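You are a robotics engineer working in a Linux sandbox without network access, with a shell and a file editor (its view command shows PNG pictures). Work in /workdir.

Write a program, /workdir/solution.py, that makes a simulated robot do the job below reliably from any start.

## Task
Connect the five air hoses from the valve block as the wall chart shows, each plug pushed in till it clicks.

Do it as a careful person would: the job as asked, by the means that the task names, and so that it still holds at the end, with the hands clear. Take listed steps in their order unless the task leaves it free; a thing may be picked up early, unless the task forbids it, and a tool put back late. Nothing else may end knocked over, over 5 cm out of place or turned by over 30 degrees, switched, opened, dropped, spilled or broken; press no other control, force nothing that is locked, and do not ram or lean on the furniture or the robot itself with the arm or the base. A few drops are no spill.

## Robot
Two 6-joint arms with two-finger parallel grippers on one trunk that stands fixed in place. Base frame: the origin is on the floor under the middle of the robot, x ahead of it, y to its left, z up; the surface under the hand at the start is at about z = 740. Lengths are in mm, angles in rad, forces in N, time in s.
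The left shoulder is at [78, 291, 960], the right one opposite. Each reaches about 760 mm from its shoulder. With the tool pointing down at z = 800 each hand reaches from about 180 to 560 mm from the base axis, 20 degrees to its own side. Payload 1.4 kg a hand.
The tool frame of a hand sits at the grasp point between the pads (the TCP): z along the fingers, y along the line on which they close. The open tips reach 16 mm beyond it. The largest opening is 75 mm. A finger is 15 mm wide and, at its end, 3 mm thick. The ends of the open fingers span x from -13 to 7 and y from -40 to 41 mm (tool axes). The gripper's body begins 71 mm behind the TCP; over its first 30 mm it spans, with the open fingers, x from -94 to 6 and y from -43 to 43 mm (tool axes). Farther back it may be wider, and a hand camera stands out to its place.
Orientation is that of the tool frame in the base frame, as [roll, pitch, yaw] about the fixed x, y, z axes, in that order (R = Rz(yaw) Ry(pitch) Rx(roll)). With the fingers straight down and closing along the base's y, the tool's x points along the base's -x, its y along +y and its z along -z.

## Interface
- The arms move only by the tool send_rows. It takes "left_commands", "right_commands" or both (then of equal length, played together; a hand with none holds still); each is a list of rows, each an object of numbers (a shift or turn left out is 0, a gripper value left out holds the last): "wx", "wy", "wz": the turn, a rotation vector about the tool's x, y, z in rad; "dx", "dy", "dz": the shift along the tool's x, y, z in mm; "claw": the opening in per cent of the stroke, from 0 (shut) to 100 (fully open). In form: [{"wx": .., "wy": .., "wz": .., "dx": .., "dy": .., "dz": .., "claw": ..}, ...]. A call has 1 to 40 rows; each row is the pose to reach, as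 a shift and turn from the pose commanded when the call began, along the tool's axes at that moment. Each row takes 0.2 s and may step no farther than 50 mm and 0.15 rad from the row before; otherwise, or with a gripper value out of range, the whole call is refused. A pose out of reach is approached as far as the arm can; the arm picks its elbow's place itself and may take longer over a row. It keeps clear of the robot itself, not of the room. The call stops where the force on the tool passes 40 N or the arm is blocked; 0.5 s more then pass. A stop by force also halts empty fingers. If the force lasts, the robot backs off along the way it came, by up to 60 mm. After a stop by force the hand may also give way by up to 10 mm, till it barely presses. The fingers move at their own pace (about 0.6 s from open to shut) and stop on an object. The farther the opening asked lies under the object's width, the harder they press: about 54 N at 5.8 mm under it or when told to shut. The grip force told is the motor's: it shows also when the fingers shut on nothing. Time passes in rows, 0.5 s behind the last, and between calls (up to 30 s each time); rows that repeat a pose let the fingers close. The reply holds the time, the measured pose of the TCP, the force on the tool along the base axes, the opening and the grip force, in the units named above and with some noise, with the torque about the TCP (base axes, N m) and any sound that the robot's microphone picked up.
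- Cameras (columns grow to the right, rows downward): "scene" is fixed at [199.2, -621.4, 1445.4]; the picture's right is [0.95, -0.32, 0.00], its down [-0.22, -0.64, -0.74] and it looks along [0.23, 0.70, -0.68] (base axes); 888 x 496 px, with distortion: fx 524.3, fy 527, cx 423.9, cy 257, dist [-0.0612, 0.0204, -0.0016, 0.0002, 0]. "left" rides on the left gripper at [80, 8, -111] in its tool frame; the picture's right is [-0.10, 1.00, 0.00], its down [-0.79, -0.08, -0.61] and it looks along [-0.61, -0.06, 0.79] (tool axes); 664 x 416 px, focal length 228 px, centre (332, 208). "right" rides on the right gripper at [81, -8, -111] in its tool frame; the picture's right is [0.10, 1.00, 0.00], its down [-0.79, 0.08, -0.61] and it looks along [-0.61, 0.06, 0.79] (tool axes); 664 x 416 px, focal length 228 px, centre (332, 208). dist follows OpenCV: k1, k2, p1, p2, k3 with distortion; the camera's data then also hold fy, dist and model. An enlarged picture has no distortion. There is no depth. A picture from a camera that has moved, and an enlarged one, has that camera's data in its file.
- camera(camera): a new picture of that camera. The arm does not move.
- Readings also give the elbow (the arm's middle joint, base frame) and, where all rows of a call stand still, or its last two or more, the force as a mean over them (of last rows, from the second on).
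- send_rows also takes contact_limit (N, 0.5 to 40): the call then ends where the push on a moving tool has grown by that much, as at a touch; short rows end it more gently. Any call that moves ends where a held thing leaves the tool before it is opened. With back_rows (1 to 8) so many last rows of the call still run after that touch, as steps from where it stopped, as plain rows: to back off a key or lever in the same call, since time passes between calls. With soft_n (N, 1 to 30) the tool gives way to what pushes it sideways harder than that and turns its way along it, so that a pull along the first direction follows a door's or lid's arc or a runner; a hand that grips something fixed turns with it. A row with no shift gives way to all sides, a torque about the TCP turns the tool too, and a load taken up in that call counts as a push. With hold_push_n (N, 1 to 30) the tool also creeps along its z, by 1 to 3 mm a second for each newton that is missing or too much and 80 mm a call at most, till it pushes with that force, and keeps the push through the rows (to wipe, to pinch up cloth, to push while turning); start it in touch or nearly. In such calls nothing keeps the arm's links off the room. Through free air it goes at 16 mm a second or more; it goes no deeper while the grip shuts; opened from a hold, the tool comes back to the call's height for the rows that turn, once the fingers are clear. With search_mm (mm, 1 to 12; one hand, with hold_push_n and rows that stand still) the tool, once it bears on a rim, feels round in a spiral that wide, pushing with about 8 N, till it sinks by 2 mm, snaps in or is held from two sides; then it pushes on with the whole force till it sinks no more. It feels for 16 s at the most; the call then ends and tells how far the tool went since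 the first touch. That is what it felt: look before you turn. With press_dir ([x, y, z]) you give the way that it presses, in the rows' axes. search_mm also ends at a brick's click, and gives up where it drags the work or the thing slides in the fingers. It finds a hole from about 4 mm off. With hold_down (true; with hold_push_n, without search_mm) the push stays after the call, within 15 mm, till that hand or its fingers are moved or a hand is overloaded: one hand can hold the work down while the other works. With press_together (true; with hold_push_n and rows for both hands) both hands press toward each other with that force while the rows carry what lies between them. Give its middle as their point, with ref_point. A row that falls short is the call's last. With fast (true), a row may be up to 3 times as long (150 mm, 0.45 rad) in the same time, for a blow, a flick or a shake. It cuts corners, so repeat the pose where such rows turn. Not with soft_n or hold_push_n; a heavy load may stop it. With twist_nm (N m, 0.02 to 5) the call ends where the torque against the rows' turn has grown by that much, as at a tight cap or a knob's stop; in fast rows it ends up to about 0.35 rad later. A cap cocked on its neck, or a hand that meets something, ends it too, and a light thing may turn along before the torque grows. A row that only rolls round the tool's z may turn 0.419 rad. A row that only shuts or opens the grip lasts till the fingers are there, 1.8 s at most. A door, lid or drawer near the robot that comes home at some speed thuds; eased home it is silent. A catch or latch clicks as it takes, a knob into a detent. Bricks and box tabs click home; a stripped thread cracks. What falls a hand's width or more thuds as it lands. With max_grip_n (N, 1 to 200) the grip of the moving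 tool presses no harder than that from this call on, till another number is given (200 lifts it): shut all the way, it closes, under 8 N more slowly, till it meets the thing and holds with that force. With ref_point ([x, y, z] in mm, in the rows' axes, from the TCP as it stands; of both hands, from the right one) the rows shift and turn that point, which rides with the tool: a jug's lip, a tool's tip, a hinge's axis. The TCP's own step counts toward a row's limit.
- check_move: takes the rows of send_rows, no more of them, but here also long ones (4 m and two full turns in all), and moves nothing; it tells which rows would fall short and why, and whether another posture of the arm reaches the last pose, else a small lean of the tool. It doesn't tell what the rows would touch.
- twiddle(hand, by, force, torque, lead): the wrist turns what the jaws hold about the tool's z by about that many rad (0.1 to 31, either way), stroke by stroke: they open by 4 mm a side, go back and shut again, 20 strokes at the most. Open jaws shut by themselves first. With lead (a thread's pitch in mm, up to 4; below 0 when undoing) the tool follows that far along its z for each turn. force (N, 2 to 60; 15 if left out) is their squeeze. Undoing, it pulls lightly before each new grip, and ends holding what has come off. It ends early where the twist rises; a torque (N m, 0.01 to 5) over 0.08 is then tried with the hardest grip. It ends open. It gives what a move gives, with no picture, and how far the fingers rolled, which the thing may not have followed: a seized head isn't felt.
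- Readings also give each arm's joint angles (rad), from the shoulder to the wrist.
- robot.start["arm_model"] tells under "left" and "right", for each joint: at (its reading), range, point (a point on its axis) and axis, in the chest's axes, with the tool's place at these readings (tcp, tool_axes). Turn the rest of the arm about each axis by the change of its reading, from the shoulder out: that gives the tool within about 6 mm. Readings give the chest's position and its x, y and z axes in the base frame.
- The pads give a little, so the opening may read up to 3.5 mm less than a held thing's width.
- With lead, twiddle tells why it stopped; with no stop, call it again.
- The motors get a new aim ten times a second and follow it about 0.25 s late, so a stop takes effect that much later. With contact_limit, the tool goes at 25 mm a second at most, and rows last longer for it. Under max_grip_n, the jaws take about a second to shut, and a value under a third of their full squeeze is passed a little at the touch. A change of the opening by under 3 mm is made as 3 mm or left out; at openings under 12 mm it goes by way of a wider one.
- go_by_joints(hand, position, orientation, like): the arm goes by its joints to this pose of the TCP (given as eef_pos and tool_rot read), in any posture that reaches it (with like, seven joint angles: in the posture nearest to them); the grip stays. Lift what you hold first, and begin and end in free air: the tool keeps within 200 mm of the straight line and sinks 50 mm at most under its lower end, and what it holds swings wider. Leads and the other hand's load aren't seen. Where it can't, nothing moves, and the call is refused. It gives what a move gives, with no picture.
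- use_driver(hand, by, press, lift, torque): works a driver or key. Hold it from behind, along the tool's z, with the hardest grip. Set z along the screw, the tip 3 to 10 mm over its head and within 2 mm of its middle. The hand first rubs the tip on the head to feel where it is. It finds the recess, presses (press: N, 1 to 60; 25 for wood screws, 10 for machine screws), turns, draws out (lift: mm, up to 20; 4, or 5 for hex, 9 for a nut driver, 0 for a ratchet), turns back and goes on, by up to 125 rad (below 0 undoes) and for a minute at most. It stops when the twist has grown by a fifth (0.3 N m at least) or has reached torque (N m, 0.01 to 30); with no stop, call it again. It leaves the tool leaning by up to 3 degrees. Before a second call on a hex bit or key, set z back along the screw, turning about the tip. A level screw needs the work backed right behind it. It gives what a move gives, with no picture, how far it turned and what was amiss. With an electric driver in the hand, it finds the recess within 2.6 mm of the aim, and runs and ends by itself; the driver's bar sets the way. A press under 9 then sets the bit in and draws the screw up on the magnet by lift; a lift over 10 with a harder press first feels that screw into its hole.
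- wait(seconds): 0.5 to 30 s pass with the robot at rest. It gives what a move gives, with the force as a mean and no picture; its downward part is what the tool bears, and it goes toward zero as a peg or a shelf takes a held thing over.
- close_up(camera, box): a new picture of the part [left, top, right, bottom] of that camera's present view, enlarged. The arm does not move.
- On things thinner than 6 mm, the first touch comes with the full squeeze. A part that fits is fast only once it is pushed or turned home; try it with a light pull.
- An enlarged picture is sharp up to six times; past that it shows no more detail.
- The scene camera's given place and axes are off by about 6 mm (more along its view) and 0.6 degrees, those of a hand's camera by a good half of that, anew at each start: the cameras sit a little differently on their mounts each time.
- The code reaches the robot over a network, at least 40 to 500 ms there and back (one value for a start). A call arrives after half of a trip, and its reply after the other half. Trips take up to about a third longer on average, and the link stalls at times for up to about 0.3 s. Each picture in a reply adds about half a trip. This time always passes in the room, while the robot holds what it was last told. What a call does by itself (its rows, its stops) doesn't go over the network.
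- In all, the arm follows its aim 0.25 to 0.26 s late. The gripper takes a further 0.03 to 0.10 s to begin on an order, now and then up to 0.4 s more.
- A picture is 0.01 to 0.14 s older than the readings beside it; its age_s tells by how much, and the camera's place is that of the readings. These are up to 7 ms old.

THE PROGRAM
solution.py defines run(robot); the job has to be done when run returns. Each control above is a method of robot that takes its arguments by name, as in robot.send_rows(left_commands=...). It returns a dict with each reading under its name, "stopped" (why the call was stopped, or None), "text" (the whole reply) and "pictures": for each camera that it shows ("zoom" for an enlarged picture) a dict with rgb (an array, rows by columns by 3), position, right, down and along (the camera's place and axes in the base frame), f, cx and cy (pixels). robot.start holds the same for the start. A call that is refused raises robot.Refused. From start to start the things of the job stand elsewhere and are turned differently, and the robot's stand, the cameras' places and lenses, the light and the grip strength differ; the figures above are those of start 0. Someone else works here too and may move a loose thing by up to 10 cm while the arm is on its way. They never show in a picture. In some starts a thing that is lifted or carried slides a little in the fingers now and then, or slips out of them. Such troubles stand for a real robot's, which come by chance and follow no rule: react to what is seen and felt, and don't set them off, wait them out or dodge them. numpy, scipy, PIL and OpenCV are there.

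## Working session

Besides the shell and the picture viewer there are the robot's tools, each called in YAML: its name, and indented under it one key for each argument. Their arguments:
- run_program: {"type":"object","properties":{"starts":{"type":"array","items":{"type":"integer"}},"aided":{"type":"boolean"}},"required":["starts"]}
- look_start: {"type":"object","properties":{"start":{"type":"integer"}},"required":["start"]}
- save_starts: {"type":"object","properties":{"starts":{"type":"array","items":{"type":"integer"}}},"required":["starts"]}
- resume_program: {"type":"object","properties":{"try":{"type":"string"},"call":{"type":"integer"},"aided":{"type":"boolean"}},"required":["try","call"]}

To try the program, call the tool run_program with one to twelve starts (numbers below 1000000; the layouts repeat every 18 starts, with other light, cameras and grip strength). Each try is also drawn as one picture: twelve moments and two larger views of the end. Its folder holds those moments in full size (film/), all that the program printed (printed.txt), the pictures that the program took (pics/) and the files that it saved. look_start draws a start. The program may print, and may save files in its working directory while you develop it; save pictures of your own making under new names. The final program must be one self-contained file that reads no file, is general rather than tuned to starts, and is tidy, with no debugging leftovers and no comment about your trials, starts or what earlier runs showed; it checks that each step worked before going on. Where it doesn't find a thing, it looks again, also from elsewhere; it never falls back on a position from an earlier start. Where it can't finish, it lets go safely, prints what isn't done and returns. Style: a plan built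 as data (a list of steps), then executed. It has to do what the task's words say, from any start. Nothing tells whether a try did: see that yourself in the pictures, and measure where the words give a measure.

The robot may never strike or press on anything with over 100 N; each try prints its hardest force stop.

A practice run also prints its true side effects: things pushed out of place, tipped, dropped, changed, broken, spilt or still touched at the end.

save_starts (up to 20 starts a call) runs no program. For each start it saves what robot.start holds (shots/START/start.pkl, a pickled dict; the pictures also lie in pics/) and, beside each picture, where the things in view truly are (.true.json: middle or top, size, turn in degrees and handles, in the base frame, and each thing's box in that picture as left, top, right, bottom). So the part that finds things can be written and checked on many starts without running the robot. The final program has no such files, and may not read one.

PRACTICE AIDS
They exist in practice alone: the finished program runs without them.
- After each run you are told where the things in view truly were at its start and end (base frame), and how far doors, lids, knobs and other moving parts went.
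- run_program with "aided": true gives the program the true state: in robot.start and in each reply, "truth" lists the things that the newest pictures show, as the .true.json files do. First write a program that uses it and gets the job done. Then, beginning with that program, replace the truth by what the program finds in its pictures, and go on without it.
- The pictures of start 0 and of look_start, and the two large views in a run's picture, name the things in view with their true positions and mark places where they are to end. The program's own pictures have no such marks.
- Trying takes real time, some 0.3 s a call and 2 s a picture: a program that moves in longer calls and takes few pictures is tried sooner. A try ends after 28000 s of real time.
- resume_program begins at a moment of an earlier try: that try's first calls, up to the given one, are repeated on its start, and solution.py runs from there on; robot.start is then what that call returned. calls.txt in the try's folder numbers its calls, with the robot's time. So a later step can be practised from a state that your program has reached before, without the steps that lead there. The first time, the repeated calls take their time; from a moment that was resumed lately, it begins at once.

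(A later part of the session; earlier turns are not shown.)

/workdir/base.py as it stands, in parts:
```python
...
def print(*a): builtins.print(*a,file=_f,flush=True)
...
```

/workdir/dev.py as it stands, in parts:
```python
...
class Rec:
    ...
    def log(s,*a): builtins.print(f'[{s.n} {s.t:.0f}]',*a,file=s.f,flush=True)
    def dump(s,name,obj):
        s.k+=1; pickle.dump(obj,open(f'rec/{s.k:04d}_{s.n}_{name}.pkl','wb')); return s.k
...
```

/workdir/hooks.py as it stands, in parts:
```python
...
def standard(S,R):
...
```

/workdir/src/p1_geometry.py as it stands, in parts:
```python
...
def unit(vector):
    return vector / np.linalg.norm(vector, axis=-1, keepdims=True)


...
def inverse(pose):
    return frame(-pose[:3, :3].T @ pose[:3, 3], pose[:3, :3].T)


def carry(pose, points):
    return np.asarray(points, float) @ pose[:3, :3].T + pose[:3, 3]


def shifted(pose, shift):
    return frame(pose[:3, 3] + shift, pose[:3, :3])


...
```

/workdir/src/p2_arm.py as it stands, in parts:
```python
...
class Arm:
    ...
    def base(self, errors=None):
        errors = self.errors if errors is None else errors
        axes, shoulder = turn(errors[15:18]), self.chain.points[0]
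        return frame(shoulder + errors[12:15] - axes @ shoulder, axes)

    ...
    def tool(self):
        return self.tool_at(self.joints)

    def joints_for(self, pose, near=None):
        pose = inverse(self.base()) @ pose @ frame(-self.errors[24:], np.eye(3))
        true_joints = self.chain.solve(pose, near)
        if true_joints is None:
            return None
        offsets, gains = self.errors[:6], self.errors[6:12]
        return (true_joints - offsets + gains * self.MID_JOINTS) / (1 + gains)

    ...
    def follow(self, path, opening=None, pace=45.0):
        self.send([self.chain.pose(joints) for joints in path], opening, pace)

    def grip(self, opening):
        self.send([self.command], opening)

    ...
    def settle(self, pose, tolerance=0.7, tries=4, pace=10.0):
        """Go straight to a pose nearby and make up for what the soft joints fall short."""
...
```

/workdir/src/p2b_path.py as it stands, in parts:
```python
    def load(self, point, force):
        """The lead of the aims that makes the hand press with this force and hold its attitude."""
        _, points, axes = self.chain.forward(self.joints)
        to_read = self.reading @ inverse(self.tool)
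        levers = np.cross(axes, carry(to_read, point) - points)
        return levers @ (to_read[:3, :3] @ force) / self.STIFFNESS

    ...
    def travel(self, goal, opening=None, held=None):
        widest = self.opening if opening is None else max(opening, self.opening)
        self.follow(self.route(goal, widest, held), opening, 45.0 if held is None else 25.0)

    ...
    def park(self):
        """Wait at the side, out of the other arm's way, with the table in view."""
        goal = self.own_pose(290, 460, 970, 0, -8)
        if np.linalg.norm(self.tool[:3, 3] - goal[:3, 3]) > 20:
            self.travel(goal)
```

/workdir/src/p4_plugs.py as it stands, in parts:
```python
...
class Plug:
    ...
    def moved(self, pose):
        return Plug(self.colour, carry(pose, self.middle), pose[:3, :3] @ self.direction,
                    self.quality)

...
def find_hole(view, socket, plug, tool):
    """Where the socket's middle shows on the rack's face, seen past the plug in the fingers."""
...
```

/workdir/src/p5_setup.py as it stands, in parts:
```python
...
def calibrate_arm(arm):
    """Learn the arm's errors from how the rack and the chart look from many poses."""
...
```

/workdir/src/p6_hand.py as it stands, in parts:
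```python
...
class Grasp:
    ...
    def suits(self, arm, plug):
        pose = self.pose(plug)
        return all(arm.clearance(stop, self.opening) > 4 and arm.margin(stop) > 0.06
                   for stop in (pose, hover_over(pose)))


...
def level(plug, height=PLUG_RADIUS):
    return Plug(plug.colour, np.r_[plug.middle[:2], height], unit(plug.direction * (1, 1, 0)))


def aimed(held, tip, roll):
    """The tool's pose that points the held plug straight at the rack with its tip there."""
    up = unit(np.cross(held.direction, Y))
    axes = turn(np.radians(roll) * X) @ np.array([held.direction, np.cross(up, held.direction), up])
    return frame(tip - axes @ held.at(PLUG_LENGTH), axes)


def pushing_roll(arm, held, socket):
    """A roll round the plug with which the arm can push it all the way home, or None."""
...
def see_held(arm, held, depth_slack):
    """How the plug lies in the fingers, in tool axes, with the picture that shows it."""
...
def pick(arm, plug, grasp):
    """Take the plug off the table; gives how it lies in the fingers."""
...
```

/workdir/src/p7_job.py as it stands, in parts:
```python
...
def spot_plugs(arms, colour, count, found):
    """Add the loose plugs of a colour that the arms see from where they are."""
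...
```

```bash
cd /workdir && cat src/p6_hand.py src/p7_job.py; echo ------; cat solution.py; echo ------; cat dev.py hooks.py ed.py
```

```text
# ---------------------------------------------------------------- handling one plug

@dataclass(frozen=True)
class Grasp:
    """A way to take a plug that lies on the table; angles are in degrees."""

    tilt: float = 30.0
    roll: float = 0.0
    skew: float = 0.0
    backward: bool = False

    @property
    def opening(self):
        return (22.0 if self.roll == 0 else 19.0) + abs(self.skew) / 4

    def pose(self, plug):
        axes = attitude(plug.yaw + self.skew + 180 * self.backward, self.tilt, self.roll)
        lowest = HEEL if self.tilt >= 0 else TOE
        station = 9.5 if (self.tilt >= 0) != self.backward else 22.0
        roll = np.radians(abs(self.roll))
        depth = (PLUG_RADIUS - (self.opening / 2 + 3) * np.sin(roll)) / np.cos(roll)
        down = unit(axes[:, 1] * axes[2, 1] - Z)
        return frame(self.squared(plug).at(station) + depth * down - axes @ lowest, axes)

    def squared(self, plug):
        """The plug as the closing fingers turn it."""
        return Plug(plug.colour, plug.middle, turn(np.radians(self.skew) * Z) @ plug.direction)

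    def suits(self, arm, plug):
        pose = self.pose(plug)
        return all(arm.clearance(stop, self.opening) > 4 and arm.margin(stop) > 0.06
                   for stop in (pose, hover_over(pose)))


PUSHING_GRASPS = [Grasp(29, roll, skew) for roll in (0, 7, -7, 13, -13)
                  for skew in (0, 10, -10, 20, -20)]
MOVING_GRASPS = [Grasp(tilt, roll, 0, backward) for roll in (0, 7, -7, 13, -13, 20, -20, 27, -27)
                 for tilt in (15, 0, 30, -15, -30) for backward in (False, True)]


def hover_over(pose):
    return shifted(pose, 30 * unit(Z - pose[:3, 1] * pose[2, 1]))


def level(plug, height=PLUG_RADIUS):
    return Plug(plug.colour, np.r_[plug.middle[:2], height], unit(plug.direction * (1, 1, 0)))


def aimed(held, tip, roll):
    """The tool's pose that points the held plug straight at the rack with its tip there."""
    up = unit(np.cross(held.direction, Y))
    axes = turn(np.radians(roll) * X) @ np.array([held.direction, np.cross(up, held.direction), up])
    return frame(tip - axes @ held.at(PLUG_LENGTH), axes)


def pushing_roll(arm, held, socket):
    """A roll round the plug with which the arm can push it all the way home, or None."""
    for roll in (0, -10 * arm.side, -20 * arm.side, 10 * arm.side):
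        home = aimed(held, socket + (PLUG_LENGTH - SHOULDER_END) * X, roll)
        stops = home, shifted(home, 35 * X), shifted(home, 35 * (Z - X))
        if arm.clearance(home, 13.0) > 0.8 and all(arm.margin(stop) > 0.1 for stop in stops):
            return roll
    return None


def see_lying(arm, plug, reach, swing, height=PLUG_RADIUS, slack=2.0):
    seen = fit_plug(arm.look(plug.at(22.0), 4.5), level(plug, height), reach, swing, Z, (slack, 0.05, 50))
    if seen.quality < 0.3:
        raise Setback(f"the {plug.colour} plug is no longer where it was")
    return seen


def see_held(arm, held, depth_slack):
    """How the plug lies in the fingers, in tool axes, with the picture that shows it."""
    if arm.opening < 9:
        raise Setback(f"the {held.colour} plug is not in the fingers")
    tool = arm.tool
    view = arm.look(carry(tool, (-14, 0, 14)), 5)
    seen = fit_plug(view, held.moved(tool), 5.0, 0.25, tool[:3, 1], (2.0, 0.02, depth_slack), 5.5)
    if seen.quality < 0.25:
        raise Setback(f"the {held.colour} plug lies askew in the fingers")
    return seen.moved(inverse(tool)), view


def pick(arm, plug, grasp):
    """Take the plug off the table; gives how it lies in the fingers."""
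    arm.travel(hover_over(grasp.pose(level(plug))), grasp.opening)
    plug = level(see_lying(arm, plug, 12.0, 0.5))
    pose = grasp.pose(plug)
    if arm.clearance(pose, grasp.opening) < 1.5 or arm.margin(pose) < 0.02:
        raise Setback(f"the {plug.colour} plug has to be taken another way")
    for _ in range(3):
        arm.settle(between(pose, hover_over(pose), 0.5), tolerance=1.3)
        arm.settle(shifted(pose, -3.0 * Z), tries=2, pace=2.5)
        height = plug.middle[2] + arm.tool[2, 3] - pose[2, 3]
        plug = level(see_lying(arm, plug, 5.0, 0.2, height, 0.7), height)
        pose = grasp.pose(plug)
        if np.linalg.norm(arm.tool[:3, 3] - pose[:3, 3]) < 2.2:
            break
    held = grasp.squared(plug).moved(inverse(arm.tool))
    held.middle[1] = held.direction[1] = 0.0
    arm.grip(0.0)
    arm.glide(shifted(hover_over(pose), 10 * Z))
    return see_held(arm, held, 2.0)[0]


def line_up(arm, held, socket, roll):
    """Bring the plug's tip onto the camera's line of sight to the hole, just short of it."""
    arm.travel(aimed(held, socket - 14 * X, roll), held=held)
    hole = socket
    for attempt in range(7):
        held, view = see_held(arm, held, 0.3)
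        hole = find_hole(view, hole, held.moved(arm.tool), arm.tool)
        if hole is None:
            raise Setback("the socket is not to be seen")
        sight = unit(hole - view.eye)
        gap = hole - carry(arm.tool, held.at(PLUG_LENGTH))
        if np.linalg.norm(np.cross(gap, sight)) < 0.45 and gap @ sight < 6:
            break
        arm.settle(aimed(held, hole - 4 * sight, roll), tolerance=0.5, tries=3)
    return held, hole, sight


# ---------------------------------------------------------------- the job

def spot_plugs(arms, colour, count, found):
    """Add the loose plugs of a colour that the arms see from where they are."""
    spots = []
    for arm in arms:
        points, _, shares = table_shares(arm.look())
        spots += [(score - 1e-4 * np.linalg.norm(place - arm.tool[:3, 3]), place, arm)
                  for score, place in sleeve_spots(points, shares[colour])]
    for _, place, arm in sorted(spots, key=lambda spot: -spot[0])[:12]:
        if len(found) < count and all(np.linalg.norm(place - plug.middle) > 13 for plug in found):
            plug = fit_plug(arm.look(place, 6), Plug(colour, place, X), 7.0, np.pi, Z, (2.0, 0.05, 50))
            if plug.quality > 0.33:
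                found.append(plug)
    return found
------
import sys; sys.path.insert(0,'/workdir')
from hooks import *
def run(robot):
    S=load(); R=Rec(robot); standard(S,R); X,Y,Z=S.X,S.Y,S.Z
    arms=a,o=[S.Arm(R,h) for h in('left','right')]
    def truth(col): 
        c=S.carry(S.inverse(a.base()),a.tool[:3,3]); R.log('  truth',[(t['centre'],t['yaw'],t['tilt']) for t in R.truth if t['name']==col+' hose plug' and np.linalg.norm(t['centre']-c)<90])
    try:
        o.park(); S.calibrate_arm(a)
        try: S.study_chart(a,0)
        except S.Setback as e: R.log('CHART',e)
        for col,so in (('white',1),('red',2)):
          try:
            a.park(); P=max(S.spot_plugs([a],col,2,[]),key=lambda p:p.middle[1]); so=S.SOCKETS[so]
            g=[g for g in S.PUSHING_GRASPS if g.suits(a,S.level(P))]; R.log(g[:1])
            if not g: continue
            held=S.pick(a,P,g[0]); roll=S.pushing_roll(a,held,so); R.log('roll',roll); roll=roll or 0
            held,hole,sight=S.line_up(a,held,so,roll); truth(col)
            for d in(-1.5,1,3): a.settle(S.aimed(held,hole+d*sight,roll),.3,1,1.5); truth(col)
            for F in (3,6,9,12,14,16,10,4,0,-3,-6,0):
                tip=S.carry(a.tool,held.at(44.6)); q=a.joints_for(S.aimed(held,hole+tip[0]*X,roll),a.joints)
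                a.follow([q+a.load(tip,F*X)]*3); R.log('F',F,'tip',S.carry(a.tool,held.at(44.6))-hole); truth(col)
                if F in(3,16,0): h,v=S.see_held(a,held,.3); S.find_hole(v,hole,h.moved(a.tool),a.tool)
            a.grip(24); a.settle(S.shifted(a.tool,30*Z-8*X),tries=1); R.dump('after',a.look(so-16*X,4)); truth(col)
          except S.Setback as e: R.log('SETBACK',e); a.grip(30)
        a.park()
    except Exception as e: R.log(traceback.format_exc()); print('EXC',e)
------
import sys, pickle, builtins, glob, types, time, os
import numpy as np, cv2
np.set_printoptions(precision=2,suppress=True,linewidth=220)
def source(): return ''.join(open(f).read() for f in sorted(glob.glob('/workdir/src/p*.py')))
def load(src=None):
    m=types.ModuleType('sol'); sys.modules['sol']=m; src=src or source()
    import linecache; linecache.cache['sol.py']=(len(src),None,src.splitlines(True),'sol.py')
    exec(compile(src,'sol.py','exec'),m.__dict__)
    def gs(v):
        d=dict(v.__dict__); d['rgb']=cv2.imencode('.png',d['rgb'].astype(np.uint8),[cv2.IMWRITE_PNG_COMPRESSION,1])[1]; d['free']=cv2.imencode('.png',d['free'].astype(np.uint8))[1]; return d
    def ss(v,d):
        v.__dict__.update(d); v.rgb=cv2.imdecode(d['rgb'],1).astype(np.float32); v.free=cv2.imdecode(d['free'],0).astype(np.float32)
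    m.View.__getstate__=gs; m.View.__setstate__=ss
    return m
class Rec:
    def __init__(s,robot):
        s.r=robot; s.start=robot.start; s.Refused=robot.Refused; s.n=0; s.truth={}; s.t=0
        s.f=open('log.txt','w'); os.makedirs('rec',exist_ok=True); s.k=0; s.note(robot.start)
    def note(s,r):
        s.t=r.get('t',s.t)
        if r.get('truth'): s.truth=r['truth']
    def log(s,*a): builtins.print(f'[{s.n} {s.t:.0f}]',*a,file=s.f,flush=True)
    def dump(s,name,obj):
        s.k+=1; pickle.dump(obj,open(f'rec/{s.k:04d}_{s.n}_{name}.pkl','wb')); return s.k
    def __getattr__(s,name):
        def f(**kw):
            r=getattr(s.r,name)(**kw); s.n+=1; s.note(r)
            ex={k:v for k,v in r.items() if not k.startswith(('left','right','chest')) and k not in('t','text','truth','pictures') and v}
            if ex: s.log('   reply',name,ex)
            return r
        return f
def save(n,im): cv2.imwrite(n,np.ascontiguousarray(np.clip(im,0,255).astype(np.uint8)[...,::-1]) if im.ndim==3 else np.clip(im,0,255).astype(np.uint8))
def mont(n,ims,cols,scale=1):
    ims=[cv2.resize(np.asarray(i,np.float32),None,fx=scale,fy=scale,interpolation=cv2.INTER_AREA if scale<1 else cv2.INTER_LINEAR) for i in ims]; ims=[np.dstack([i]*3) if i.ndim==2 else i for i in ims]
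    h=max(i.shape[0] for i in ims)+2; w=max(i.shape[1] for i in ims)+2; out=np.zeros((h*-(-len(ims)//cols),w*cols,3))
    for k,i in enumerate(ims): out[k//cols*h:k//cols*h+i.shape[0],k%cols*w:k%cols*w+i.shape[1]]=i
    save(n,out)
def recs(run,name='*'): return [pickle.load(open(f,'rb')) for f in sorted(glob.glob(f'/workdir/runs/{run}/rec/*_{name}.pkl'))]
def drawplug(v,p,size=300,mm=32):
    import sol as S
    pts,ac=S.outline_points(v.eye,p.middle[None],p.direction[None]); c=v.project(p.at(22.)); k=size/2/(mm*v.focal/((p.middle-v.eye)@v.camera[:3,2]))
    M=np.array([[k,0,size/2-k*c[0]],[0,k,size/2-k*c[1]]]); im=np.clip(cv2.warpAffine(v.rgb,M,(size,size),flags=cv2.INTER_CUBIC),0,255).astype(np.uint8)
    for u in (v.project(pts[0])-c)*k+size/2: cv2.circle(im,(int(u[0]*16),int(u[1]*16)),8,(255,0,255),-1,cv2.LINE_AA,4)
    cv2.putText(im,f'{p.quality:.2f}',(2,14),0,.5,(0,255,255)); return im
def mkarm(st):
    import sol
    a=sol.Arm.__new__(sol.Arm); a.__dict__.update(st); return a
from dev import *
import traceback
def hook(S,R,name,post=None,cls=None,dump=True):
    o=S if cls is None else getattr(S,cls)
    if not hasattr(o,name): return
    f=getattr(o,name)
    def g(*a,**k):
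        try: r=f(*a,**k)
        except S.Setback as e:
            R.log('  !',name,e, R.dump(name,(a,k,None)) if dump else ''); raise
        i=R.dump(name,(a,k,r)) if dump else None
        if post: post(i,r,*a,**k)
        return r
    setattr(o,name,g)
def armstate(a): return {k:v for k,v in a.__dict__.items() if k not in('robot','reply')}
def standard(S,R):
    for n in('find_socket_row','find_fingertips','read_chart'): hook(S,R,n,lambda i,r,*a,n=n:R.log(n,i,r if n=='read_chart' or r is None else len(r[0])))
    hook(S,R,'send_batch',lambda i,r,a,b,o:R.log('   ',a.hand[0],len(b),a.tool[:3,3],'lead',(a.lead()*1000).round(),'w',a.opening,'F',a.reply[a.hand+'_wrist_force']),'Arm',False)
    hook(S,R,'settle',lambda i,r,a,p,**k:R.log('  settle',a.tool[:3,3]-p[:3,3],np.degrees(S.turn_of(a.tool[:3,:3]@p[:3,:3].T))),'Arm',False)
    hook(S,R,'fit_plug',lambda i,r,v,g,*a:R.log('  fit',i,r.colour,r.middle,r.direction,'q %.2f'%r.quality,'off',r.middle-g.middle))
    hook(S,R,'find_hole',lambda i,r,v,s,p,t:R.log('  hole',i,r,'tip',p.at(44.6),None if r is None else np.cross(np.cross(S.unit(r-v.eye),r-p.at(44.6)),S.unit(r-v.eye))))
    hook(S,R,'table_shares',None,dump=False); f=S.table_shares; S.table_shares=lambda v,*a:(R.dump('table',v),f(v,*a))[1]
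    def hd(p):
        up=S.unit(np.cross(p.direction,S.Y)); e=S.HEEL-p.at(0.); return 'heel s %.1f depth %.1f y %.1f tilt %.1f skew %.1f'%(e@p.direction,-e@up,p.middle[1],np.degrees(np.arctan2(p.direction[2],-p.direction[0])),np.degrees(p.direction[1]))
    hook(S,R,'see_held',lambda i,r,a,*_:R.log('  held',hd(r[0]),'w',a.opening),dump=False)
    def cal(i,r,a):
        m=np.linalg.norm(a.misses(a.errors),axis=1); R.log('CAL',a.hand,len(a.sightings),np.percentile(m,[50,90,100]),m[-2:],a.errors[12:15],a.errors[18:21],a.errors[24:],a.stand[1,0]); R.dump('arm',armstate(a))
    hook(S,R,'calibrate_arm',cal,dump=False)
import glob
def rep(a,b):
    n=0
    for p in glob.glob('/workdir/src/p*.py'):
        s=open(p).read(); n+=s.count(a)
    assert n==1,(n,a)
    for p in glob.glob('/workdir/src/p*.py'):
        s=open(p).read()
        if a in s: open(p,'w').write(s.replace(a,b))
def func(name,new):
    "replace a def/class by name (method names as Class.name)"
    import ast
    import dev
    src=dev.source(); body=ast.parse(src).body
    for part in name.split('.'):
        node=[n for n in body if getattr(n,'name',None)==part][0]; body=node.body
    first=min([node.lineno]+[d.lineno for d in node.decorator_list])
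    old=''.join(src.splitlines(True)[first-1:node.end_lineno])
    if new.strip(): rep(old,new.strip('\n')+'\n')
    else: rep(('\n' if '.' in name else '\n\n')+old,'')
```

```bash
cd /workdir && grep -n "" runs/014_start9/log.txt | sed -n '/CAL/,$p' | cut -c1-260 | head -120; ls runs/014_start9/rec runs/014_start0/rec | tr '\n' ' '
```

```text
26:[38 57] CAL left 13 [1.49 3.19 5.38] [0.19 0.12] [-552.83 -101.82 -741.01] [2.36 1.25 1.83] [ 0.45 -0.76 -5.01] 170.0
27:[39 61]     l 12 [-135.2    -0.4   189.03] lead [ 0. -3.  2. -2.  5.  4.] w 0.0 F [2.1, -0.8, 0.7]
28:[50 67]     l 6 [-81.93  -0.08 293.54] lead [  2.  -4.  -6. -10.  11.  -8.] w 0.0 F [-4.2, 2.7, -3.0]
29:[53 67]   ! read_chart a box of the chart cannot be read 6
30:[53 67] CHART a box of the chart cannot be read
31:[54 72]     l 14 [-263.94  357.72  232.71] lead [ 2.  6. -5.  4. -1. -5.] w 0.0 F [-2.3, -0.9, -0.8]
32:[56 72]   fit 8 white [-263.56   10.43    7.16] [-0.98  0.21 -0.05] q 0.69 off [-0.06  2.93  0.51]
33:[57 72]   fit 9 white [-191.49  192.55    6.55] [ 0.78 -0.62 -0.02] q 0.18 off [ 1.51  5.05 -0.1 ]
34:[58 72]   fit 10 white [-66.25 264.11   6.86] [-0.03  1.   -0.03] q 0.49 off [2.25 6.11 0.21]
35:[58 72] [Grasp(tilt=29, roll=0, skew=0, backward=False)]
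36:[59 81]     l 21 [-65.16 256.26  49.37] lead [ 3.  6.  2. -2.  8.  8.] w 22.0 F [-0.1, 0.7, 1.5]
37:[60 81]   fit 11 white [-62.52 260.95   7.73] [-0.05  1.   -0.01] q 0.56 off [ 3.72 -3.16  1.08]
38:[61 83]     l 2 [-64.1  253.48  30.34] lead [ 5.  4. -2. -2.  9.  8.] w 22.0 F [-6.6, 0.0, 1.0]
39:[62 84]     l 1 [-61.25 251.92  30.93] lead [ 2.  1. -2.  1.  7.  1.] w 22.0 F [0.6, -0.4, -0.5]
40:[63 85]     l 1 [-62.14 253.45  30.91] lead [ 3.  1. -4.  5.  6.  1.] w 22.0 F [6.3, -0.4, -1.8]
41:[63 85]   settle [ 0.    0.5  -0.99] [ 0.09 -0.11  0.12]
42:[64 87]     l 7 [-60.49 251.86  18.16] lead [-0. 10. -2. -0.  3. -0.] w 22.0 F [0.2, 0.1, 1.0]
43:[65 88]     l 2 [-60.88 252.97  17.14] lead [-1. 15.  2. -6.  0. -1.] w 22.0 F [-0.9, -0.2, 2.5]
44:[65 88]   settle [1.27 0.02 3.23] [ 0.16 -0.21 -0.05]
45:[66 88]   fit 12 white [-62.41 262.36   7.  ] [-0.06  1.   -0.01] q 0.52 off [0.12 1.41 0.11]
46:[67 90]     l 1 [-61.85 252.78  16.89] lead [ -2.  14.   4. -12.   1.  -1.] w 12.2 F [-1.7, 0.1, 2.2]
47:[68 91]     l 4 [-63.18 252.95  52.56] lead [-4. -8. -7. 10. -1.  4.] w 12.2 F [5.4, -1.0, -2.4]
48:[69 91]   fit 13 white [-63.87 262.23  42.72] [-0.07  1.    0.  ] q 0.58 off [-0.17 -0.14  0.42]
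49:[69 91]   held heel s 8.2 depth 7.0 y 0.2 tilt 29.0 skew 1.1 w 12.2
50:[69 91] roll 0
51:[70 96]     l 17 [-51.02 171.82  55.3 ] lead [  3.   4.   9. -11.  -4.  -3.] w 12.2 F [-0.1, 0.3, 1.6]
52:[71 96]   fit 14 white [-41.71 171.75  45.48] [ 1.   -0.01  0.01] q 0.58 off [-0.01 -0.16  0.02]
53:[71 96]   held heel s 8.2 depth 7.0 y 0.0 tilt 28.8 skew 0.3 w 12.2
54:[71 96]   hole 15 [  0.   167.3   41.98] tip [-12.11 171.53  45.68] [ 0.12 -3.24  0.98]
55:[72 98]     l 1 [-45.21 167.84  50.29] lead [ 4.  3. -2. -3.  0.  2.] w 12.2 F [-6.3, -0.3, 0.7]
56:[73 100]     l 1 [-43.37 166.92  52.04] lead [ 3.  3. -9.  6.  4.  5.] w 12.2 F [-2.0, 0.9, -0.9]
57:[74 100]     l 1 [-41.   166.58  53.64] lead [ 2.  1. -3.  5.  2.  1.] w 12.2 F [1.0, 0.1, -0.2]
58:[74 100]   settle [ 1.55 -1.06  0.33] [-0.08 -0.23  0.08]
59:[75 100]   fit 16 white [-31.76 166.55  43.83] [1.   0.01 0.01] q 0.57 off [-0.04 -0.    0.04]
60:[75 100]   held heel s 8.2 depth 7.0 y 0.0 tilt 28.6 skew 0.8 w 12.2
61:[75 100]   hole 17 [  0.   167.77  42.26] tip [ -2.16 166.85  44.05] [-0.27  1.04 -0.8 ]
62:[76 102]     l 1 [-42.25 167.52  53.27] lead [ 0. -1. -2.  6. -0. -4.] w 12.2 F [-1.2, -0.3, 0.4]
63:[77 103]     l 1 [-42.25 167.91  53.38] lead [-1. -2. -1.  6. -4. -4.] w 12.2 F [-0.4, 0.3, -0.4]
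64:[77 103]   settle [ 0.23 -0.15 -0.25] [ 0.19 -0.    0.03]
65:[78 103]   fit 18 white [-33.07 167.85  43.56] [ 1.   -0.01  0.01] q 0.57 off [0.01 0.02 0.05]
66:[78 103]   held heel s 8.1 depth 7.0 y 0.0 tilt 27.9 skew 0.2 w 12.2
67:[78 103]   hole 19 [  0.   168.5   42.06] tip [ -3.47 167.56  43.9 ] [-0.09  1.15 -0.38]
68:[79 106]     l 1 [-43.48 169.04  54.06] lead [-0.  3. -7.  8.  0.  4.] w 12.2 F [-6.3, -0.2, 0.9]
69:[80 106]     l 1 [-43.28 169.21  53.56] lead [  1.   6. -12.   9.   0.   5.] w 12.2 F [-7.0, -1.2, 1.2]
70:[81 107]     l 1 [-41.8  166.99  54.18] lead [-3.  5. -8.  8. -1.  2.] w 12.2 F [-5.9, 0.7, 1.5]
71:[81 107]   settle [ 0.56 -1.72  0.68] [-0.   -0.1  -0.07]
72:[82 107]   fit 20 white [-32.72 166.97  44.25] [ 1.    0.   -0.01] q 0.57 off [-0.01 -0.01 -0.02]
73:[82 107]   held heel s 8.2 depth 7.1 y 0.0 tilt 28.4 skew 0.3 w 12.2
74:[82 107]   hole 21 [  0.   168.08  41.97] tip [ -3.13 166.99  44.07] [-0.23  1.25 -0.68]
75:[83 109]     l 1 [-41.51 168.7   54.28] lead [-2.  2.  4. -6. -2.  0.] w 12.2 F [-0.5, -0.4, 0.3]
76:[84 110]     l 1 [-42.92 168.7   51.74] lead [-2. -1.  2. -3. -3. -1.] w 12.2 F [2.2, -0.2, 0.4]
77:[85 111]     l 1 [-43.02 168.5   51.54] lead [-2. -4.  0.  0. -3. -3.] w 12.2 F [0.4, -0.1, 0.5]
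78:[85 111]   settle [-0.6   0.21 -1.86] [0.   0.11 0.16]
79:[86 111]   fit 22 white [-33.97 168.54  41.6 ] [ 1.    0.   -0.01] q 0.58 off [-0.08  0.04 -0.05]
80:[86 111]   held heel s 8.3 depth 7.1 y 0.1 tilt 29.1 skew 0.3 w 12.2
81:[86 111]   hole 23 [  0.   169.37  42.07] tip [ -4.38 168.58  41.17] [0.95 0.96 2.27]
82:[87 113]     l 1 [-42.45 168.93  51.69] lead [ -2. -12.   9.  -8.  -0.   1.] w 12.2 F [2.2, -1.2, 0.3]
83:[88 114]     l 1 [-43.09 169.73  53.15] lead [ -1. -11.   6.  -7.   1.   1.] w 12.2 F [2.0, 0.1, -0.9]
84:[89 115]     l 1 [-43.09 169.53  53.05] lead [ -1. -10.   5.  -6.   2.   1.] w 12.2 F [0.7, 0.2, -1.8]
85:[89 115]   settle [-0.59  0.   -0.31] [-0.07  0.03 -0.03]
86:[90 115]   fit 24 white [-33.94 169.56  43.28] [ 1.    0.01 -0.01] q 0.57 off [-0.03  0.02  0.04]
87:[90 115]   held heel s 8.4 depth 7.2 y 0.1 tilt 29.4 skew 1.0 w 12.2
88:[90 115]   hole 25 [  0.   169.86  42.17] tip [ -4.34 169.91  43.11] [0.27 0.17 0.67]
89:[91 117]     l 1 [-42.34 170.15  54.51] lead [-2. -7.  2. -4.  0. -3.] w 12.2 F [0.4, -0.9, 0.0]
90:[92 118]     l 1 [-42.33 170.46  54.41] lead [-1. -3.  0. -3. -1.  1.] w 12.2 F [1.8, 0.6, -0.4]
91:[93 119]     l 1 [-41.95 170.45  54.03] lead [-2. -2. -2.  2. -2.  1.] w 12.2 F [-0.6, -0.3, 1.4]
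92:[93 119]   settle [0.56 0.32 0.67] [ 0.13 -0.29 -0.03]
93:[94 119]   fit 26 white [-32.75 170.33  44.33] [ 1.   -0.01  0.  ] q 0.53 off [-0.05 -0.07 -0.03]
94:[94 119]   held heel s 8.5 depth 7.2 y 0.0 tilt 29.5 skew 0.6 w 12.2
95:[94 119]   hole 27 [  0.   170.19  41.97] tip [ -3.15 170.12  44.42] [-0.39  0.3  -1.04]
96:[95 121]     l 1 [-42.15 170.15  54.13] lead [-2.  1. -3.  4. -2.  2.] w 12.2 F [-0.4, 0.0, 1.0]
97:[96 122]     l 1 [-41.85 170.75  54.23] lead [-1.  3. -3.  5. -1.  3.] w 12.2 F [0.2, -0.4, 0.2]
98:[97 123]     l 1 [-42.35 170.65  53.24] lead [-1.  4. -6. 10.  0.  4.] w 12.2 F [-4.7, -0.2, 1.8]
99:[97 123]   settle [0.13 0.14 0.07] [-0.03 -0.18 -0.09]
100:[97 123]   truth [([522.0, 271.0, 783.0], 90.0, 91)]
101:[98 124]     l 2 [-41.23 170.04  52.49] lead [-2.  6. -9.  8.  1.  6.] w 12.2 F [-1.7, 0.6, 0.4]
102:[98 124] Traceback (most recent call last):
103:  File "solution.py", line 19, in run
104:    for d in(-1.5,1,3): a.settle(S.aimed(held,hole+d*sight,roll),.3,1,1.5); truth(col)
105:                        ~~~~~~~~^^^^^^^^^^^^^^^^^^^^^^^^^^^^^^^^^^^^^^^^^^
106:  File "/workdir/hooks.py", line 12, in g
107:    if post: post(i,r,*a,**k)
108:             ~~~~^^^^^^^^^^^^
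109:TypeError: standard.<locals>.<lambda>() takes 4 positional arguments but 7 were given
110:
runs/014_start0/rec: 0001_3_find_socket_row.pkl 0002_26_find_fingertips.pkl 0003_29_find_fingertips.pkl 0004_31_arm.pkl 0005_46_read_chart.pkl 0006_48_table.pkl 0007_49_fit_plug.pkl 0008_50_fit_plug.pkl 0009_51_fit_plug.pkl 0010_52_fit_plug.pkl 0011_53_fit_plug.pkl 0012_54_fit_plug.pkl 0013_55_fit_plug.pkl 0014_56_fit_plug.pkl 0015_57_fit_plug.pkl 0016_58_fit_plug.pkl 0017_59_fit_plug.pkl 0018_60_fit_plug.pkl 0019_62_fit_plug.pkl 0020_66_fit_plug.pkl 0021_69_fit_plug.pkl 0022_71_fit_plug.pkl 0023_71_find_hole.pkl 0024_74_table.pkl 0025_75_fit_plug.pkl 0026_77_fit_plug.pkl 0027_83_fit_plug.pkl 0028_86_fit_plug.pkl 0029_88_fit_plug.pkl 0030_88_find_hole.pkl 0031_92_fit_plug.pkl 0032_92_find_hole.pkl 0033_96_fit_plug.pkl 0034_96_find_hole.pkl 0035_100_fit_plug.pkl 0036_100_find_hole.pkl 0037_104_fit_plug.pkl 0038_104_find_hole.pkl 0039_108_fit_plug.pkl 0040_108_find_hole.pkl 0041_112_fit_plug.pkl 0042_112_find_hole.pkl  runs/014_start9/rec: 0001_3_find_socket_row.pkl 0002_30_find_fingertips.pkl 0003_33_find_fingertips.pkl 0004_36_find_fingertips.pkl 0005_38_arm.pkl 0006_53_read_chart.pkl 0007_55_table.pkl 0008_56_fit_plug.pkl 0009_57_fit_plug.pkl 0010_58_fit_plug.pkl 0011_60_fit_plug.pkl 0012_66_fit_plug.pkl 0013_69_fit_plug.pkl 0014_71_fit_plug.pkl 0015_71_find_hole.pkl 0016_75_fit_plug.pkl 0017_75_find_hole.pkl 0018_78_fit_plug.pkl 0019_78_find_hole.pkl 0020_82_fit_plug.pkl 0021_82_find_hole.pkl 0022_86_fit_plug.pkl 0023_86_find_hole.pkl 0024_90_fit_plug.pkl 0025_90_find_hole.pkl 0026_94_fit_plug.pkl 0027_94_find_hole.pkl 
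```

View /workdir/start0/pics/000_scene.png

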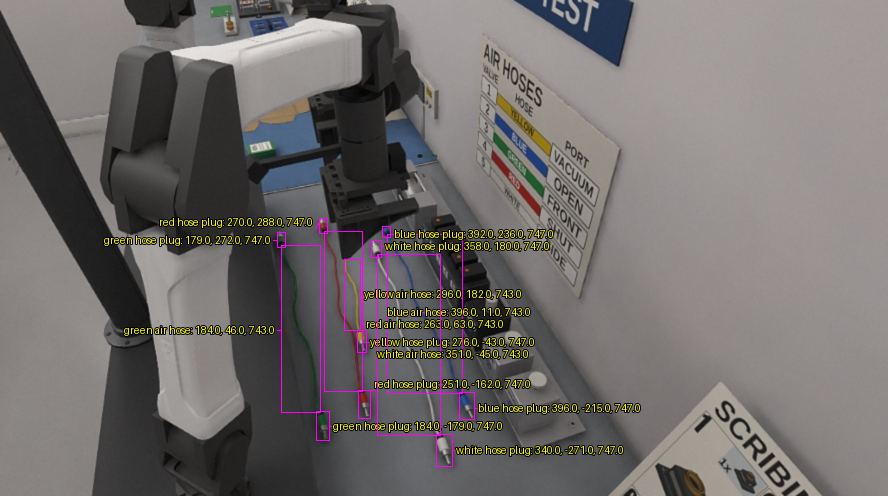

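```bash
cd /workdir && sed -i "s/lambda i,r,a,p,\*\*k:R.log('  settle'/lambda i,r,a,p,*_,**k:R.log('  settle'/" hooks.py && cat > solution.py <<'EOF'
import sys; sys.path.insert(0,'/workdir')
from hooks import *
def run(robot):
    S=load(); R=Rec(robot); standard(S,R); X,Y,Z=S.X,S.Y,S.Z
    arms=a,o=[S.Arm(R,h) for h in('left','right')]
    def truth(col): 
        c=S.carry(S.inverse(a.base()),a.tool[:3,3]); return [(t['centre'],t['tilt']) for t in R.truth if t['name']==col+' hose plug' and np.linalg.norm(t['centre']-c)<90]
    try:
        o.park(); S.calibrate_arm(a)
        for col,so in (('red',2),('yellow',1)):
          try:
            a.park(); P=max(S.spot_plugs([a],col,2,[]),key=lambda p:p.middle[1]); so=S.SOCKETS[so]
            g=[g for g in S.PUSHING_GRASPS if g.suits(a,S.level(P))]; R.log(g[:1])
            if not g: continue
            held=S.pick(a,P,g[0]); roll=S.pushing_roll(a,held,so); R.log('roll',roll); roll=roll or 0
            a.travel(S.aimed(held,so-14*X,roll),held=held)
            def look():
                h,v=S.see_held(a,held,.3); hole=S.find_hole(v,so,h.moved(a.tool),a.tool); tip=S.carry(a.tool,h.at(44.6))
                if hole is None: return h,np.zeros(3),tip,S.unit(tip-v.eye)
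                s=S.unit(tip-v.eye); return h,tip-s*tip[0]/s[0]-hole,tip,s
            held,miss,tip,sight=look(); trim=np.zeros(3); h0=held
            def push(Fs,ref):
                for F in Fs:
                    tip=S.carry(a.tool,h0.at(44.6)); q=a.joints_for(S.aimed(h0,ref*(0,1,1)+tip[0]*X,roll),a.joints)
                    a.follow([q+a.load(tip,F*X)]*2); R.log('F',F,'tip',S.carry(a.tool,h0.at(44.6))-so)
            for k in range(16):
                Q=[a.joints_for(S.aimed(h0,so+trim+d*sight,roll),a.joints) for d in(-12,-12,-10,-7,-4,-2,0,2,4)]
                ex=np.sign(Q[0]-Q[-1])*np.array([.012,0,0,0,.02,.02])
                Q=[q+ex*s for q,s in zip(Q,(1,1,.5,0,0,0,0,0,0))]
                a.follow(Q+[Q[-1]+a.load(so,1.5*X)])
                held,miss,tip,sight=look(); t1=truth(col)
                push((5,8,9),so+trim); held,miss2,tip2,_=look()
                R.log('PECK',k,'trim',trim[1:],'miss',miss[1:],'tip',tip-so,'| miss2',miss2[1:],'tip2',tip2-so,t1,truth(col))
                if k>=10 and tip2[0]-tip[0]>5: break
                push((4,0,-3,-6,-7,0) if tip2[0]-tip[0]>4 else (4,0),so+trim)
                trim-=miss*(1 if k==0 else .5 if k<3 else .2)
            push((10,11,12,13,14,15,16,17),so+trim); look(); R.log('HOME',truth(col),a.reply['text'])
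            push((10,4,0,-3,-6,-8,-3,0),so+trim); look(); R.log('PULLED',truth(col))
            a.grip(24); a.settle(S.shifted(a.tool,30*Z-8*X),tries=1); R.dump('after',a.look(so-16*X,4)); R.log('END',truth(col))
          except S.Setback as e: R.log('SETBACK',e); a.grip(30)
        a.park()
    except Exception as e: R.log(traceback.format_exc()); print('EXC',e)
EOF
```

```text
(no output)
```

run_program:
  starts: [0,6]
  aided: true

```text
start 0: the program ran to its end; ended at 297 s after 202 calls; force stops 0; side effects: none; picture: runs/015_start0/film.png
truly, at the start (base frame, mm): yellow air hose middle [296.0, 182.0, 743.0]; yellow hose plug middle [312.0, 407.0, 747.0], turned 175.0 degrees; yellow hose plug middle [276.0, -43.0, 747.0], turned -5.0 degrees; blue air hose middle [396.0, 11.0, 743.0]; blue hose plug middle [392.0, 236.0, 747.0], turned -179.0 degrees; blue hose plug middle [396.0, -215.0, 747.0], turned 0.0 degrees; green air hose middle [184.0, 46.0, 743.0]; green hose plug middle [179.0, 272.0, 747.0], turned -179.0 degrees; green hose plug middle [184.0, -179.0, 747.0], turned 1.0 degrees; red air hose middle [263.0, 63.0, 743.0]; red hose plug middle [270.0, 288.0, 747.0], turned 178.0 degrees; red hose plug middle [251.0, -162.0, 747.0], turned -3.0 degrees; white air hose middle [351.0, -45.0, 743.0]; white hose plug middle [358.0, 180.0, 747.0], turned 178.0 degrees; white hose plug middle [340.0, -271.0, 747.0], turned -2.0 degrees
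truly, at the end (base frame, mm): yellow air hose middle [296.0, 182.0, 743.0]; yellow hose plug middle [314.0, 407.0, 747.0], turned 179.0 degrees; yellow hose plug middle [277.0, -43.0, 747.0], turned -10.0 degrees; blue air hose middle [393.0, 10.0, 743.0]; blue hose plug middle [394.0, 236.0, 747.0], turned -4.0 degrees; blue hose plug middle [399.0, -215.0, 747.0], turned -174.0 degrees; green air hose middle [170.0, 45.0, 743.0]; green hose plug middle [181.0, 270.0, 747.0], turned 168.0 degrees; green hose plug middle [184.0, -179.0, 747.0], turned 2.0 degrees; red air hose middle [206.0, 31.0, 746.0]; red hose plug middle [316.0, 141.0, 749.0], turned -31.0 degrees; red hose plug middle [253.0, -167.0, 747.0], turned 28.0 degrees; white air hose middle [327.0, -46.0, 747.0]; white hose plug middle [299.0, 178.0, 748.0], turned 179.0 degrees; white hose plug middle [336.0, -270.0, 747.0], turned -2.0 degrees; copper nozzle middle [325.0, -640.0, 875.0], turned -90.0 degrees
EXC the left arm has no clear way to the place

start 6: the program ran to its end; ended at 236 s after 194 calls; force stops 0; side effects: none; picture: runs/015_start6/film.png
truly, at the start (base frame, mm): yellow air hose middle [447.0, -42.0, 743.0]; yellow hose plug middle [464.0, 183.0, 747.0], turned 175.0 degrees; yellow hose plug middle [426.0, -266.0, 747.0], turned -5.0 degrees; blue air hose middle [447.0, 147.0, 743.0]; blue hose plug middle [462.0, 372.0, 747.0], turned 176.0 degrees; blue hose plug middle [428.0, -78.0, 747.0], turned -4.0 degrees; green air hose middle [270.0, 180.0, 743.0]; green hose plug middle [305.0, 403.0, 747.0], turned 170.0 degrees; green hose plug middle [230.0, -42.0, 747.0], turned -10.0 degrees; red air hose middle [284.0, 98.0, 743.0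]; red hose plug middle [337.0, 317.0, 747.0], turned 166.0 degrees; red hose plug middle [226.0, -120.0, 747.0], turned -14.0 degrees; white air hose middle [348.0, 29.0, 743.0]; white hose plug middle [361.0, 254.0, 747.0], turned 176.0 degrees; white hose plug middle [330.0, -196.0, 747.0], turned -4.0 degrees
truly, at the end (base frame, mm): yellow air hose middle [447.0, -42.0, 743.0]; yellow hose plug middle [464.0, 183.0, 747.0], turned 175.0 degrees; yellow hose plug middle [426.0, -266.0, 747.0], turned -5.0 degrees; blue air hose middle [447.0, 147.0, 743.0]; blue hose plug middle [462.0, 372.0, 747.0], turned 176.0 degrees; blue hose plug middle [428.0, -78.0, 747.0], turned -4.0 degrees; green air hose middle [244.0, 183.0, 743.0]; green hose plug middle [307.0, 399.0, 747.0], turned 161.0 degrees; green hose plug middle [222.0, -39.0, 747.0], turned 8.0 degrees; red air hose middle [301.0, 61.0, 750.0]; red hose plug middle [479.0, 122.0, 781.0], turned 104.0 degrees; red hose plug middle [228.0, -121.0, 747.0], turned -1.0 degrees; white air hose middle [348.0, 29.0, 743.0]; white hose plug middle [361.0, 254.0, 747.0], turned 176.0 degrees; white hose plug middle [330.0, -196.0, 747.0], turned -4.0 degrees; copper nozzle middle [375.0, -640.0, 875.0], turned -90.0 degrees
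```

```bash
cd /workdir; for s in 0 6; do grep -E "PECK|HOME|PULLED|END|SETBACK|reply|Grasp|roll|Error|Setback" runs/015_start$s/log.txt | cut -c1-330; done; grep held runs/015_start6/log.txt | cut -c1-80 | head -30
```

```text
[34 57] [Grasp(tilt=29, roll=0, skew=0, backward=False)]
[45 77] roll 0
[53 90] PECK 0 trim [0. 0.] miss [ 0.1  -0.85] tip [0.11 1.16 0.27] | miss2 [0. 0.] tip2 [6.94 1.04 2.49] [([423.0, 122.0, 781.0], 90)] [([429.0, 122.0, 782.0], 91)]
[65 108] PECK 1 trim [-0.1   0.85] miss [0.07 0.84] tip [0.69 1.42 1.37] | miss2 [0. 0.] tip2 [7.74 0.81 2.35] [([424.0, 122.0, 782.0], 90)] [([429.0, 122.0, 782.0], 91)]
[77 124] PECK 2 trim [-0.13  0.43] miss [-0.    1.04] tip [1.34 1.22 1.65] | miss2 [0. 0.] tip2 [8.57 1.06 2.25] [([425.0, 122.0, 782.0], 91)] [([430.0, 122.0, 781.0], 92)]
[89 141] PECK 3 trim [-0.13 -0.09] miss [0.01 0.62] tip [0.81 1.11 1.17] | miss2 [0. 0.] tip2 [8.71 1.21 2.38] [([424.0, 122.0, 781.0], 91)] [([430.0, 122.0, 781.0], 92)]
[101 158] PECK 4 trim [-0.13 -0.21] miss [0.25 1.  ] tip [1.33 1.74 1.77] | miss2 [0. 0.] tip2 [8.44 1.1  2.41] [([425.0, 122.0, 781.0], 92)] [([430.0, 122.0, 781.0], 92)]
[113 175] PECK 5 trim [-0.18 -0.41] miss [-0.38 -0.99] tip [ 0.04  0.73 -0.01] | miss2 [0. 0.] tip2 [8.09 0.92 2.46] [([423.0, 122.0, 780.0], 92)] [([429.0, 122.0, 781.0], 93)]
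[125 191] PECK 6 trim [-0.11 -0.21] miss [0.11 1.56] tip [1.76 1.27 2.08] | miss2 [0. 0.] tip2 [7.67 1.07 2.69] [([425.0, 122.0, 781.0], 93)] [([429.0, 122.0, 781.0], 93)]
[137 208] PECK 7 trim [-0.13 -0.53] miss [-0.11 -0.14] tip [0.79 1.06 0.29] | miss2 [0.33 1.97] tip2 [5.68 0.98 2.23] [([424.0, 122.0, 780.0], 93)] [([427.0, 122.0, 781.0], 93)]
[149 225] PECK 8 trim [-0.11 -0.5 ] miss [0. 0.] tip [ -7.14  10.52 -32.43] | miss2 [  8.5  -29.96] tip2 [  1.69   9.18 -28.8 ] [([415.0, 132.0, 751.0], 83)] [([422.0, 132.0, 753.0], 86)]
[161 242] PECK 9 trim [-0.11 -0.5 ] miss [0. 0.] tip [ -7.84  11.66 -32.11] | miss2 [ 10.08 -29.78] tip2 [  2.23  10.85 -29.08] [([414.0, 134.0, 751.0], 84)] [([422.0, 133.0, 753.0], 87)]
[173 258] PECK 10 trim [-0.11 -0.5 ] miss [0. 0.] tip [ -6.61  10.23 -31.17] | miss2 [  8.68 -28.38] tip2 [  2.18   9.37 -27.62] [([416.0, 132.0, 752.0], 85)] [([422.0, 132.0, 754.0], 87)]
[182 269] HOME [([422.0, 133.0, 755.0], 86)] t: 269.4
[191 281] PULLED [([313.0, 137.0, 763.0], 87)]
[194 285] END [([316.0, 141.0, 749.0], 77)]
[201 289] [Grasp(tilt=29, roll=0, skew=0, backward=False)]
[201 289] SETBACK the left arm has no clear way to the place
    raise Setback(f"the {self.hand} arm has no clear way to the place")
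sol.Setback: the left arm has no clear way to the place
[36 46] [Grasp(tilt=29, roll=0, skew=0, backward=False)]
[45 60] roll 0
[53 71] PECK 0 trim [0. 0.] miss [-0.4   0.57] tip [0.69 1.26 1.42] | miss2 [0. 0.] tip2 [8.53 2.71 3.31] [([474.0, 122.0, 781.0], 90)] [([480.0, 122.0, 782.0], 90)]
[65 84] PECK 1 trim [ 0.4  -0.57] miss [-0.23 -1.09] tip [-0.02  1.72  0.02] | miss2 [0. 0.] tip2 [7.72 3.06 3.7 ] [([473.0, 121.0, 781.0], 90)] [([479.0, 122.0, 782.0], 91)]
[77 97] PECK 2 trim [ 0.52 -0.02] miss [-0.14 -0.63] tip [0.36 1.56 0.3 ] | miss2 [0. 0.] tip2 [8.53 2.87 3.3 ] [([474.0, 122.0, 781.0], 90)] [([480.0, 122.0, 782.0], 91)]
[89 110] PECK 3 trim [0.58 0.29] miss [0.07 0.7 ] tip [0.84 1.5  1.44] | miss2 [0. 0.] tip2 [8.77 3.2  3.43] [([474.0, 122.0, 781.0], 91)] [([480.0, 122.0, 781.0], 91)]
[101 123] PECK 4 trim [0.57 0.15] miss [0.   0.79] tip [0.87 1.51 1.64] | miss2 [0. 0.] tip2 [8.13 2.86 3.35] [([474.0, 122.0, 781.0], 91)] [([479.0, 122.0, 781.0], 92)]
[113 137] PECK 5 trim [ 0.57 -0.01] miss [0.2  0.98] tip [1.39 1.92 1.31] | miss2 [0. 0.] tip2 [8.55 2.83 3.47] [([475.0, 122.0, 781.0], 92)] [([480.0, 122.0, 781.0], 92)]
[125 150] PECK 6 trim [ 0.53 -0.2 ] miss [-0.08  1.04] tip [1.45 1.53 1.14] | miss2 [0. 0.] tip2 [8.04 3.13 3.2 ] [([475.0, 122.0, 781.0], 93)] [([479.0, 122.0, 781.0], 93)]
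[137 163] PECK 7 trim [ 0.55 -0.41] miss [-0.26  0.58] tip [0.88 1.36 1.74] | miss2 [0. 0.] tip2 [8.09 3.   3.59] [([474.0, 122.0, 780.0], 93)] [([479.0, 122.0, 781.0], 93)]
[149 177] PECK 8 trim [ 0.6  -0.52] miss [0.24 0.93] tip [1.01 1.54 1.11] | miss2 [0. 0.] tip2 [7.87 2.93 3.95] [([474.0, 122.0, 781.0], 93)] [([479.0, 122.0, 781.0], 94)]
[161 190] PECK 9 trim [ 0.55 -0.71] miss [0.11 1.59] tip [1.45 1.61 2.18] | miss2 [0. 0.] tip2 [7.79 2.85 3.85] [([475.0, 122.0, 780.0], 94)] [([479.0, 122.0, 780.0], 95)]
[173 204] PECK 10 trim [ 0.53 -1.03] miss [0.11 1.58] tip [1.7  1.52 2.04] | miss2 [0. 0.] tip2 [7.82 2.85 3.52] [([475.0, 122.0, 780.0], 94)] [([479.0, 122.0, 780.0], 95)]
[179 211]    reply send_rows {'stopped': 'stopped in row 2 (left hand): the arm was blocked; the commanded pose is now the measured one', 'stops so far': 1, 'stopped in row 2 (left hand)': 'the arm was blocked; the commanded pose is now the measured one'}
[179 211] SETBACK the left arm stopped in row 2 (left hand): the arm was blocked; the commanded pose is now the measured one
[180 212]    reply send_rows {'stops so far': 1}
[181 215]    reply send_rows {'stops so far': 1}
[183 215] [Grasp(tilt=29, roll=-7, skew=0, backward=False)]
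[184 222]    reply send_rows {'stops so far': 1}
[186 223]    reply send_rows {'stops so far': 1}
[187 224]    reply send_rows {'stops so far': 1}
[188 225]    reply send_rows {'stops so far': 1}
[189 225]    reply send_rows {'stops so far': 1}
[190 227]    reply send_rows {'stops so far': 1}
[191 228]    reply send_rows {'stops so far': 1}
[192 228] SETBACK the yellow plug is no longer where it was
[193 230]    reply send_rows {'stops so far': 1}
[194 236]    reply send_rows {'stops so far': 1}
[45 60]   held heel s 8.9 depth 7.2 y -0.0 tilt 29.3 skew 0.6 w 12.2
[47 64]   held heel s 8.9 depth 7.2 y -0.1 tilt 29.4 skew 0.0 w 12.2
[49 67]   held heel s 8.6 depth 7.2 y -0.1 tilt 28.6 skew 0.2 w 12.2
[53 71]   held heel s 8.9 depth 7.2 y -0.1 tilt 29.6 skew 0.2 w 12.2
[61 80]   held heel s 9.0 depth 7.2 y 0.0 tilt 29.8 skew 0.6 w 12.2
[65 84]   held heel s 8.9 depth 7.2 y -0.0 tilt 29.0 skew 0.3 w 12.2
[73 93]   held heel s 8.9 depth 7.2 y -0.0 tilt 29.2 skew 0.4 w 12.2
[77 97]   held heel s 8.9 depth 7.2 y -0.1 tilt 28.8 skew 0.1 w 12.2
[85 106]   held heel s 8.6 depth 7.2 y -0.0 tilt 27.9 skew 0.4 w 12.2
[89 110]   held heel s 8.7 depth 7.2 y -0.0 tilt 28.3 skew 0.2 w 12.2
[97 120]   held heel s 8.7 depth 7.2 y -0.0 tilt 27.8 skew 0.0 w 12.2
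[101 123]   held heel s 8.6 depth 7.2 y -0.0 tilt 27.7 skew 0.1 w 12.2
[109 133]   held heel s 8.5 depth 7.1 y 0.0 tilt 27.2 skew 0.3 w 12.2
[113 137]   held heel s 8.5 depth 7.1 y -0.1 tilt 27.4 skew 0.0 w 12.2
[121 147]   held heel s 8.3 depth 7.0 y -0.1 tilt 26.2 skew -0.0 w 12.2
[125 150]   held heel s 8.3 depth 7.0 y -0.0 tilt 26.4 skew 0.2 w 12.2
[133 160]   held heel s 8.1 depth 6.9 y -0.0 tilt 25.4 skew -0.0 w 12.2
[137 163]   held heel s 8.1 depth 7.0 y -0.0 tilt 25.8 skew 0.2 w 12.2
[145 173]   held heel s 8.2 depth 6.9 y -0.0 tilt 25.3 skew 0.5 w 12.2
[149 177]   held heel s 8.0 depth 7.0 y -0.1 tilt 24.7 skew 0.2 w 12.2
[157 186]   held heel s 7.8 depth 6.8 y -0.0 tilt 23.8 skew 0.1 w 12.2
[161 190]   held heel s 7.8 depth 6.9 y -0.1 tilt 24.1 skew 0.0 w 12.2
[169 200]   held heel s 7.7 depth 6.7 y -0.1 tilt 23.5 skew 0.1 w 12.2
[173 204]   held heel s 7.8 depth 6.8 y -0.1 tilt 24.4 skew 0.0 w 12.2
```

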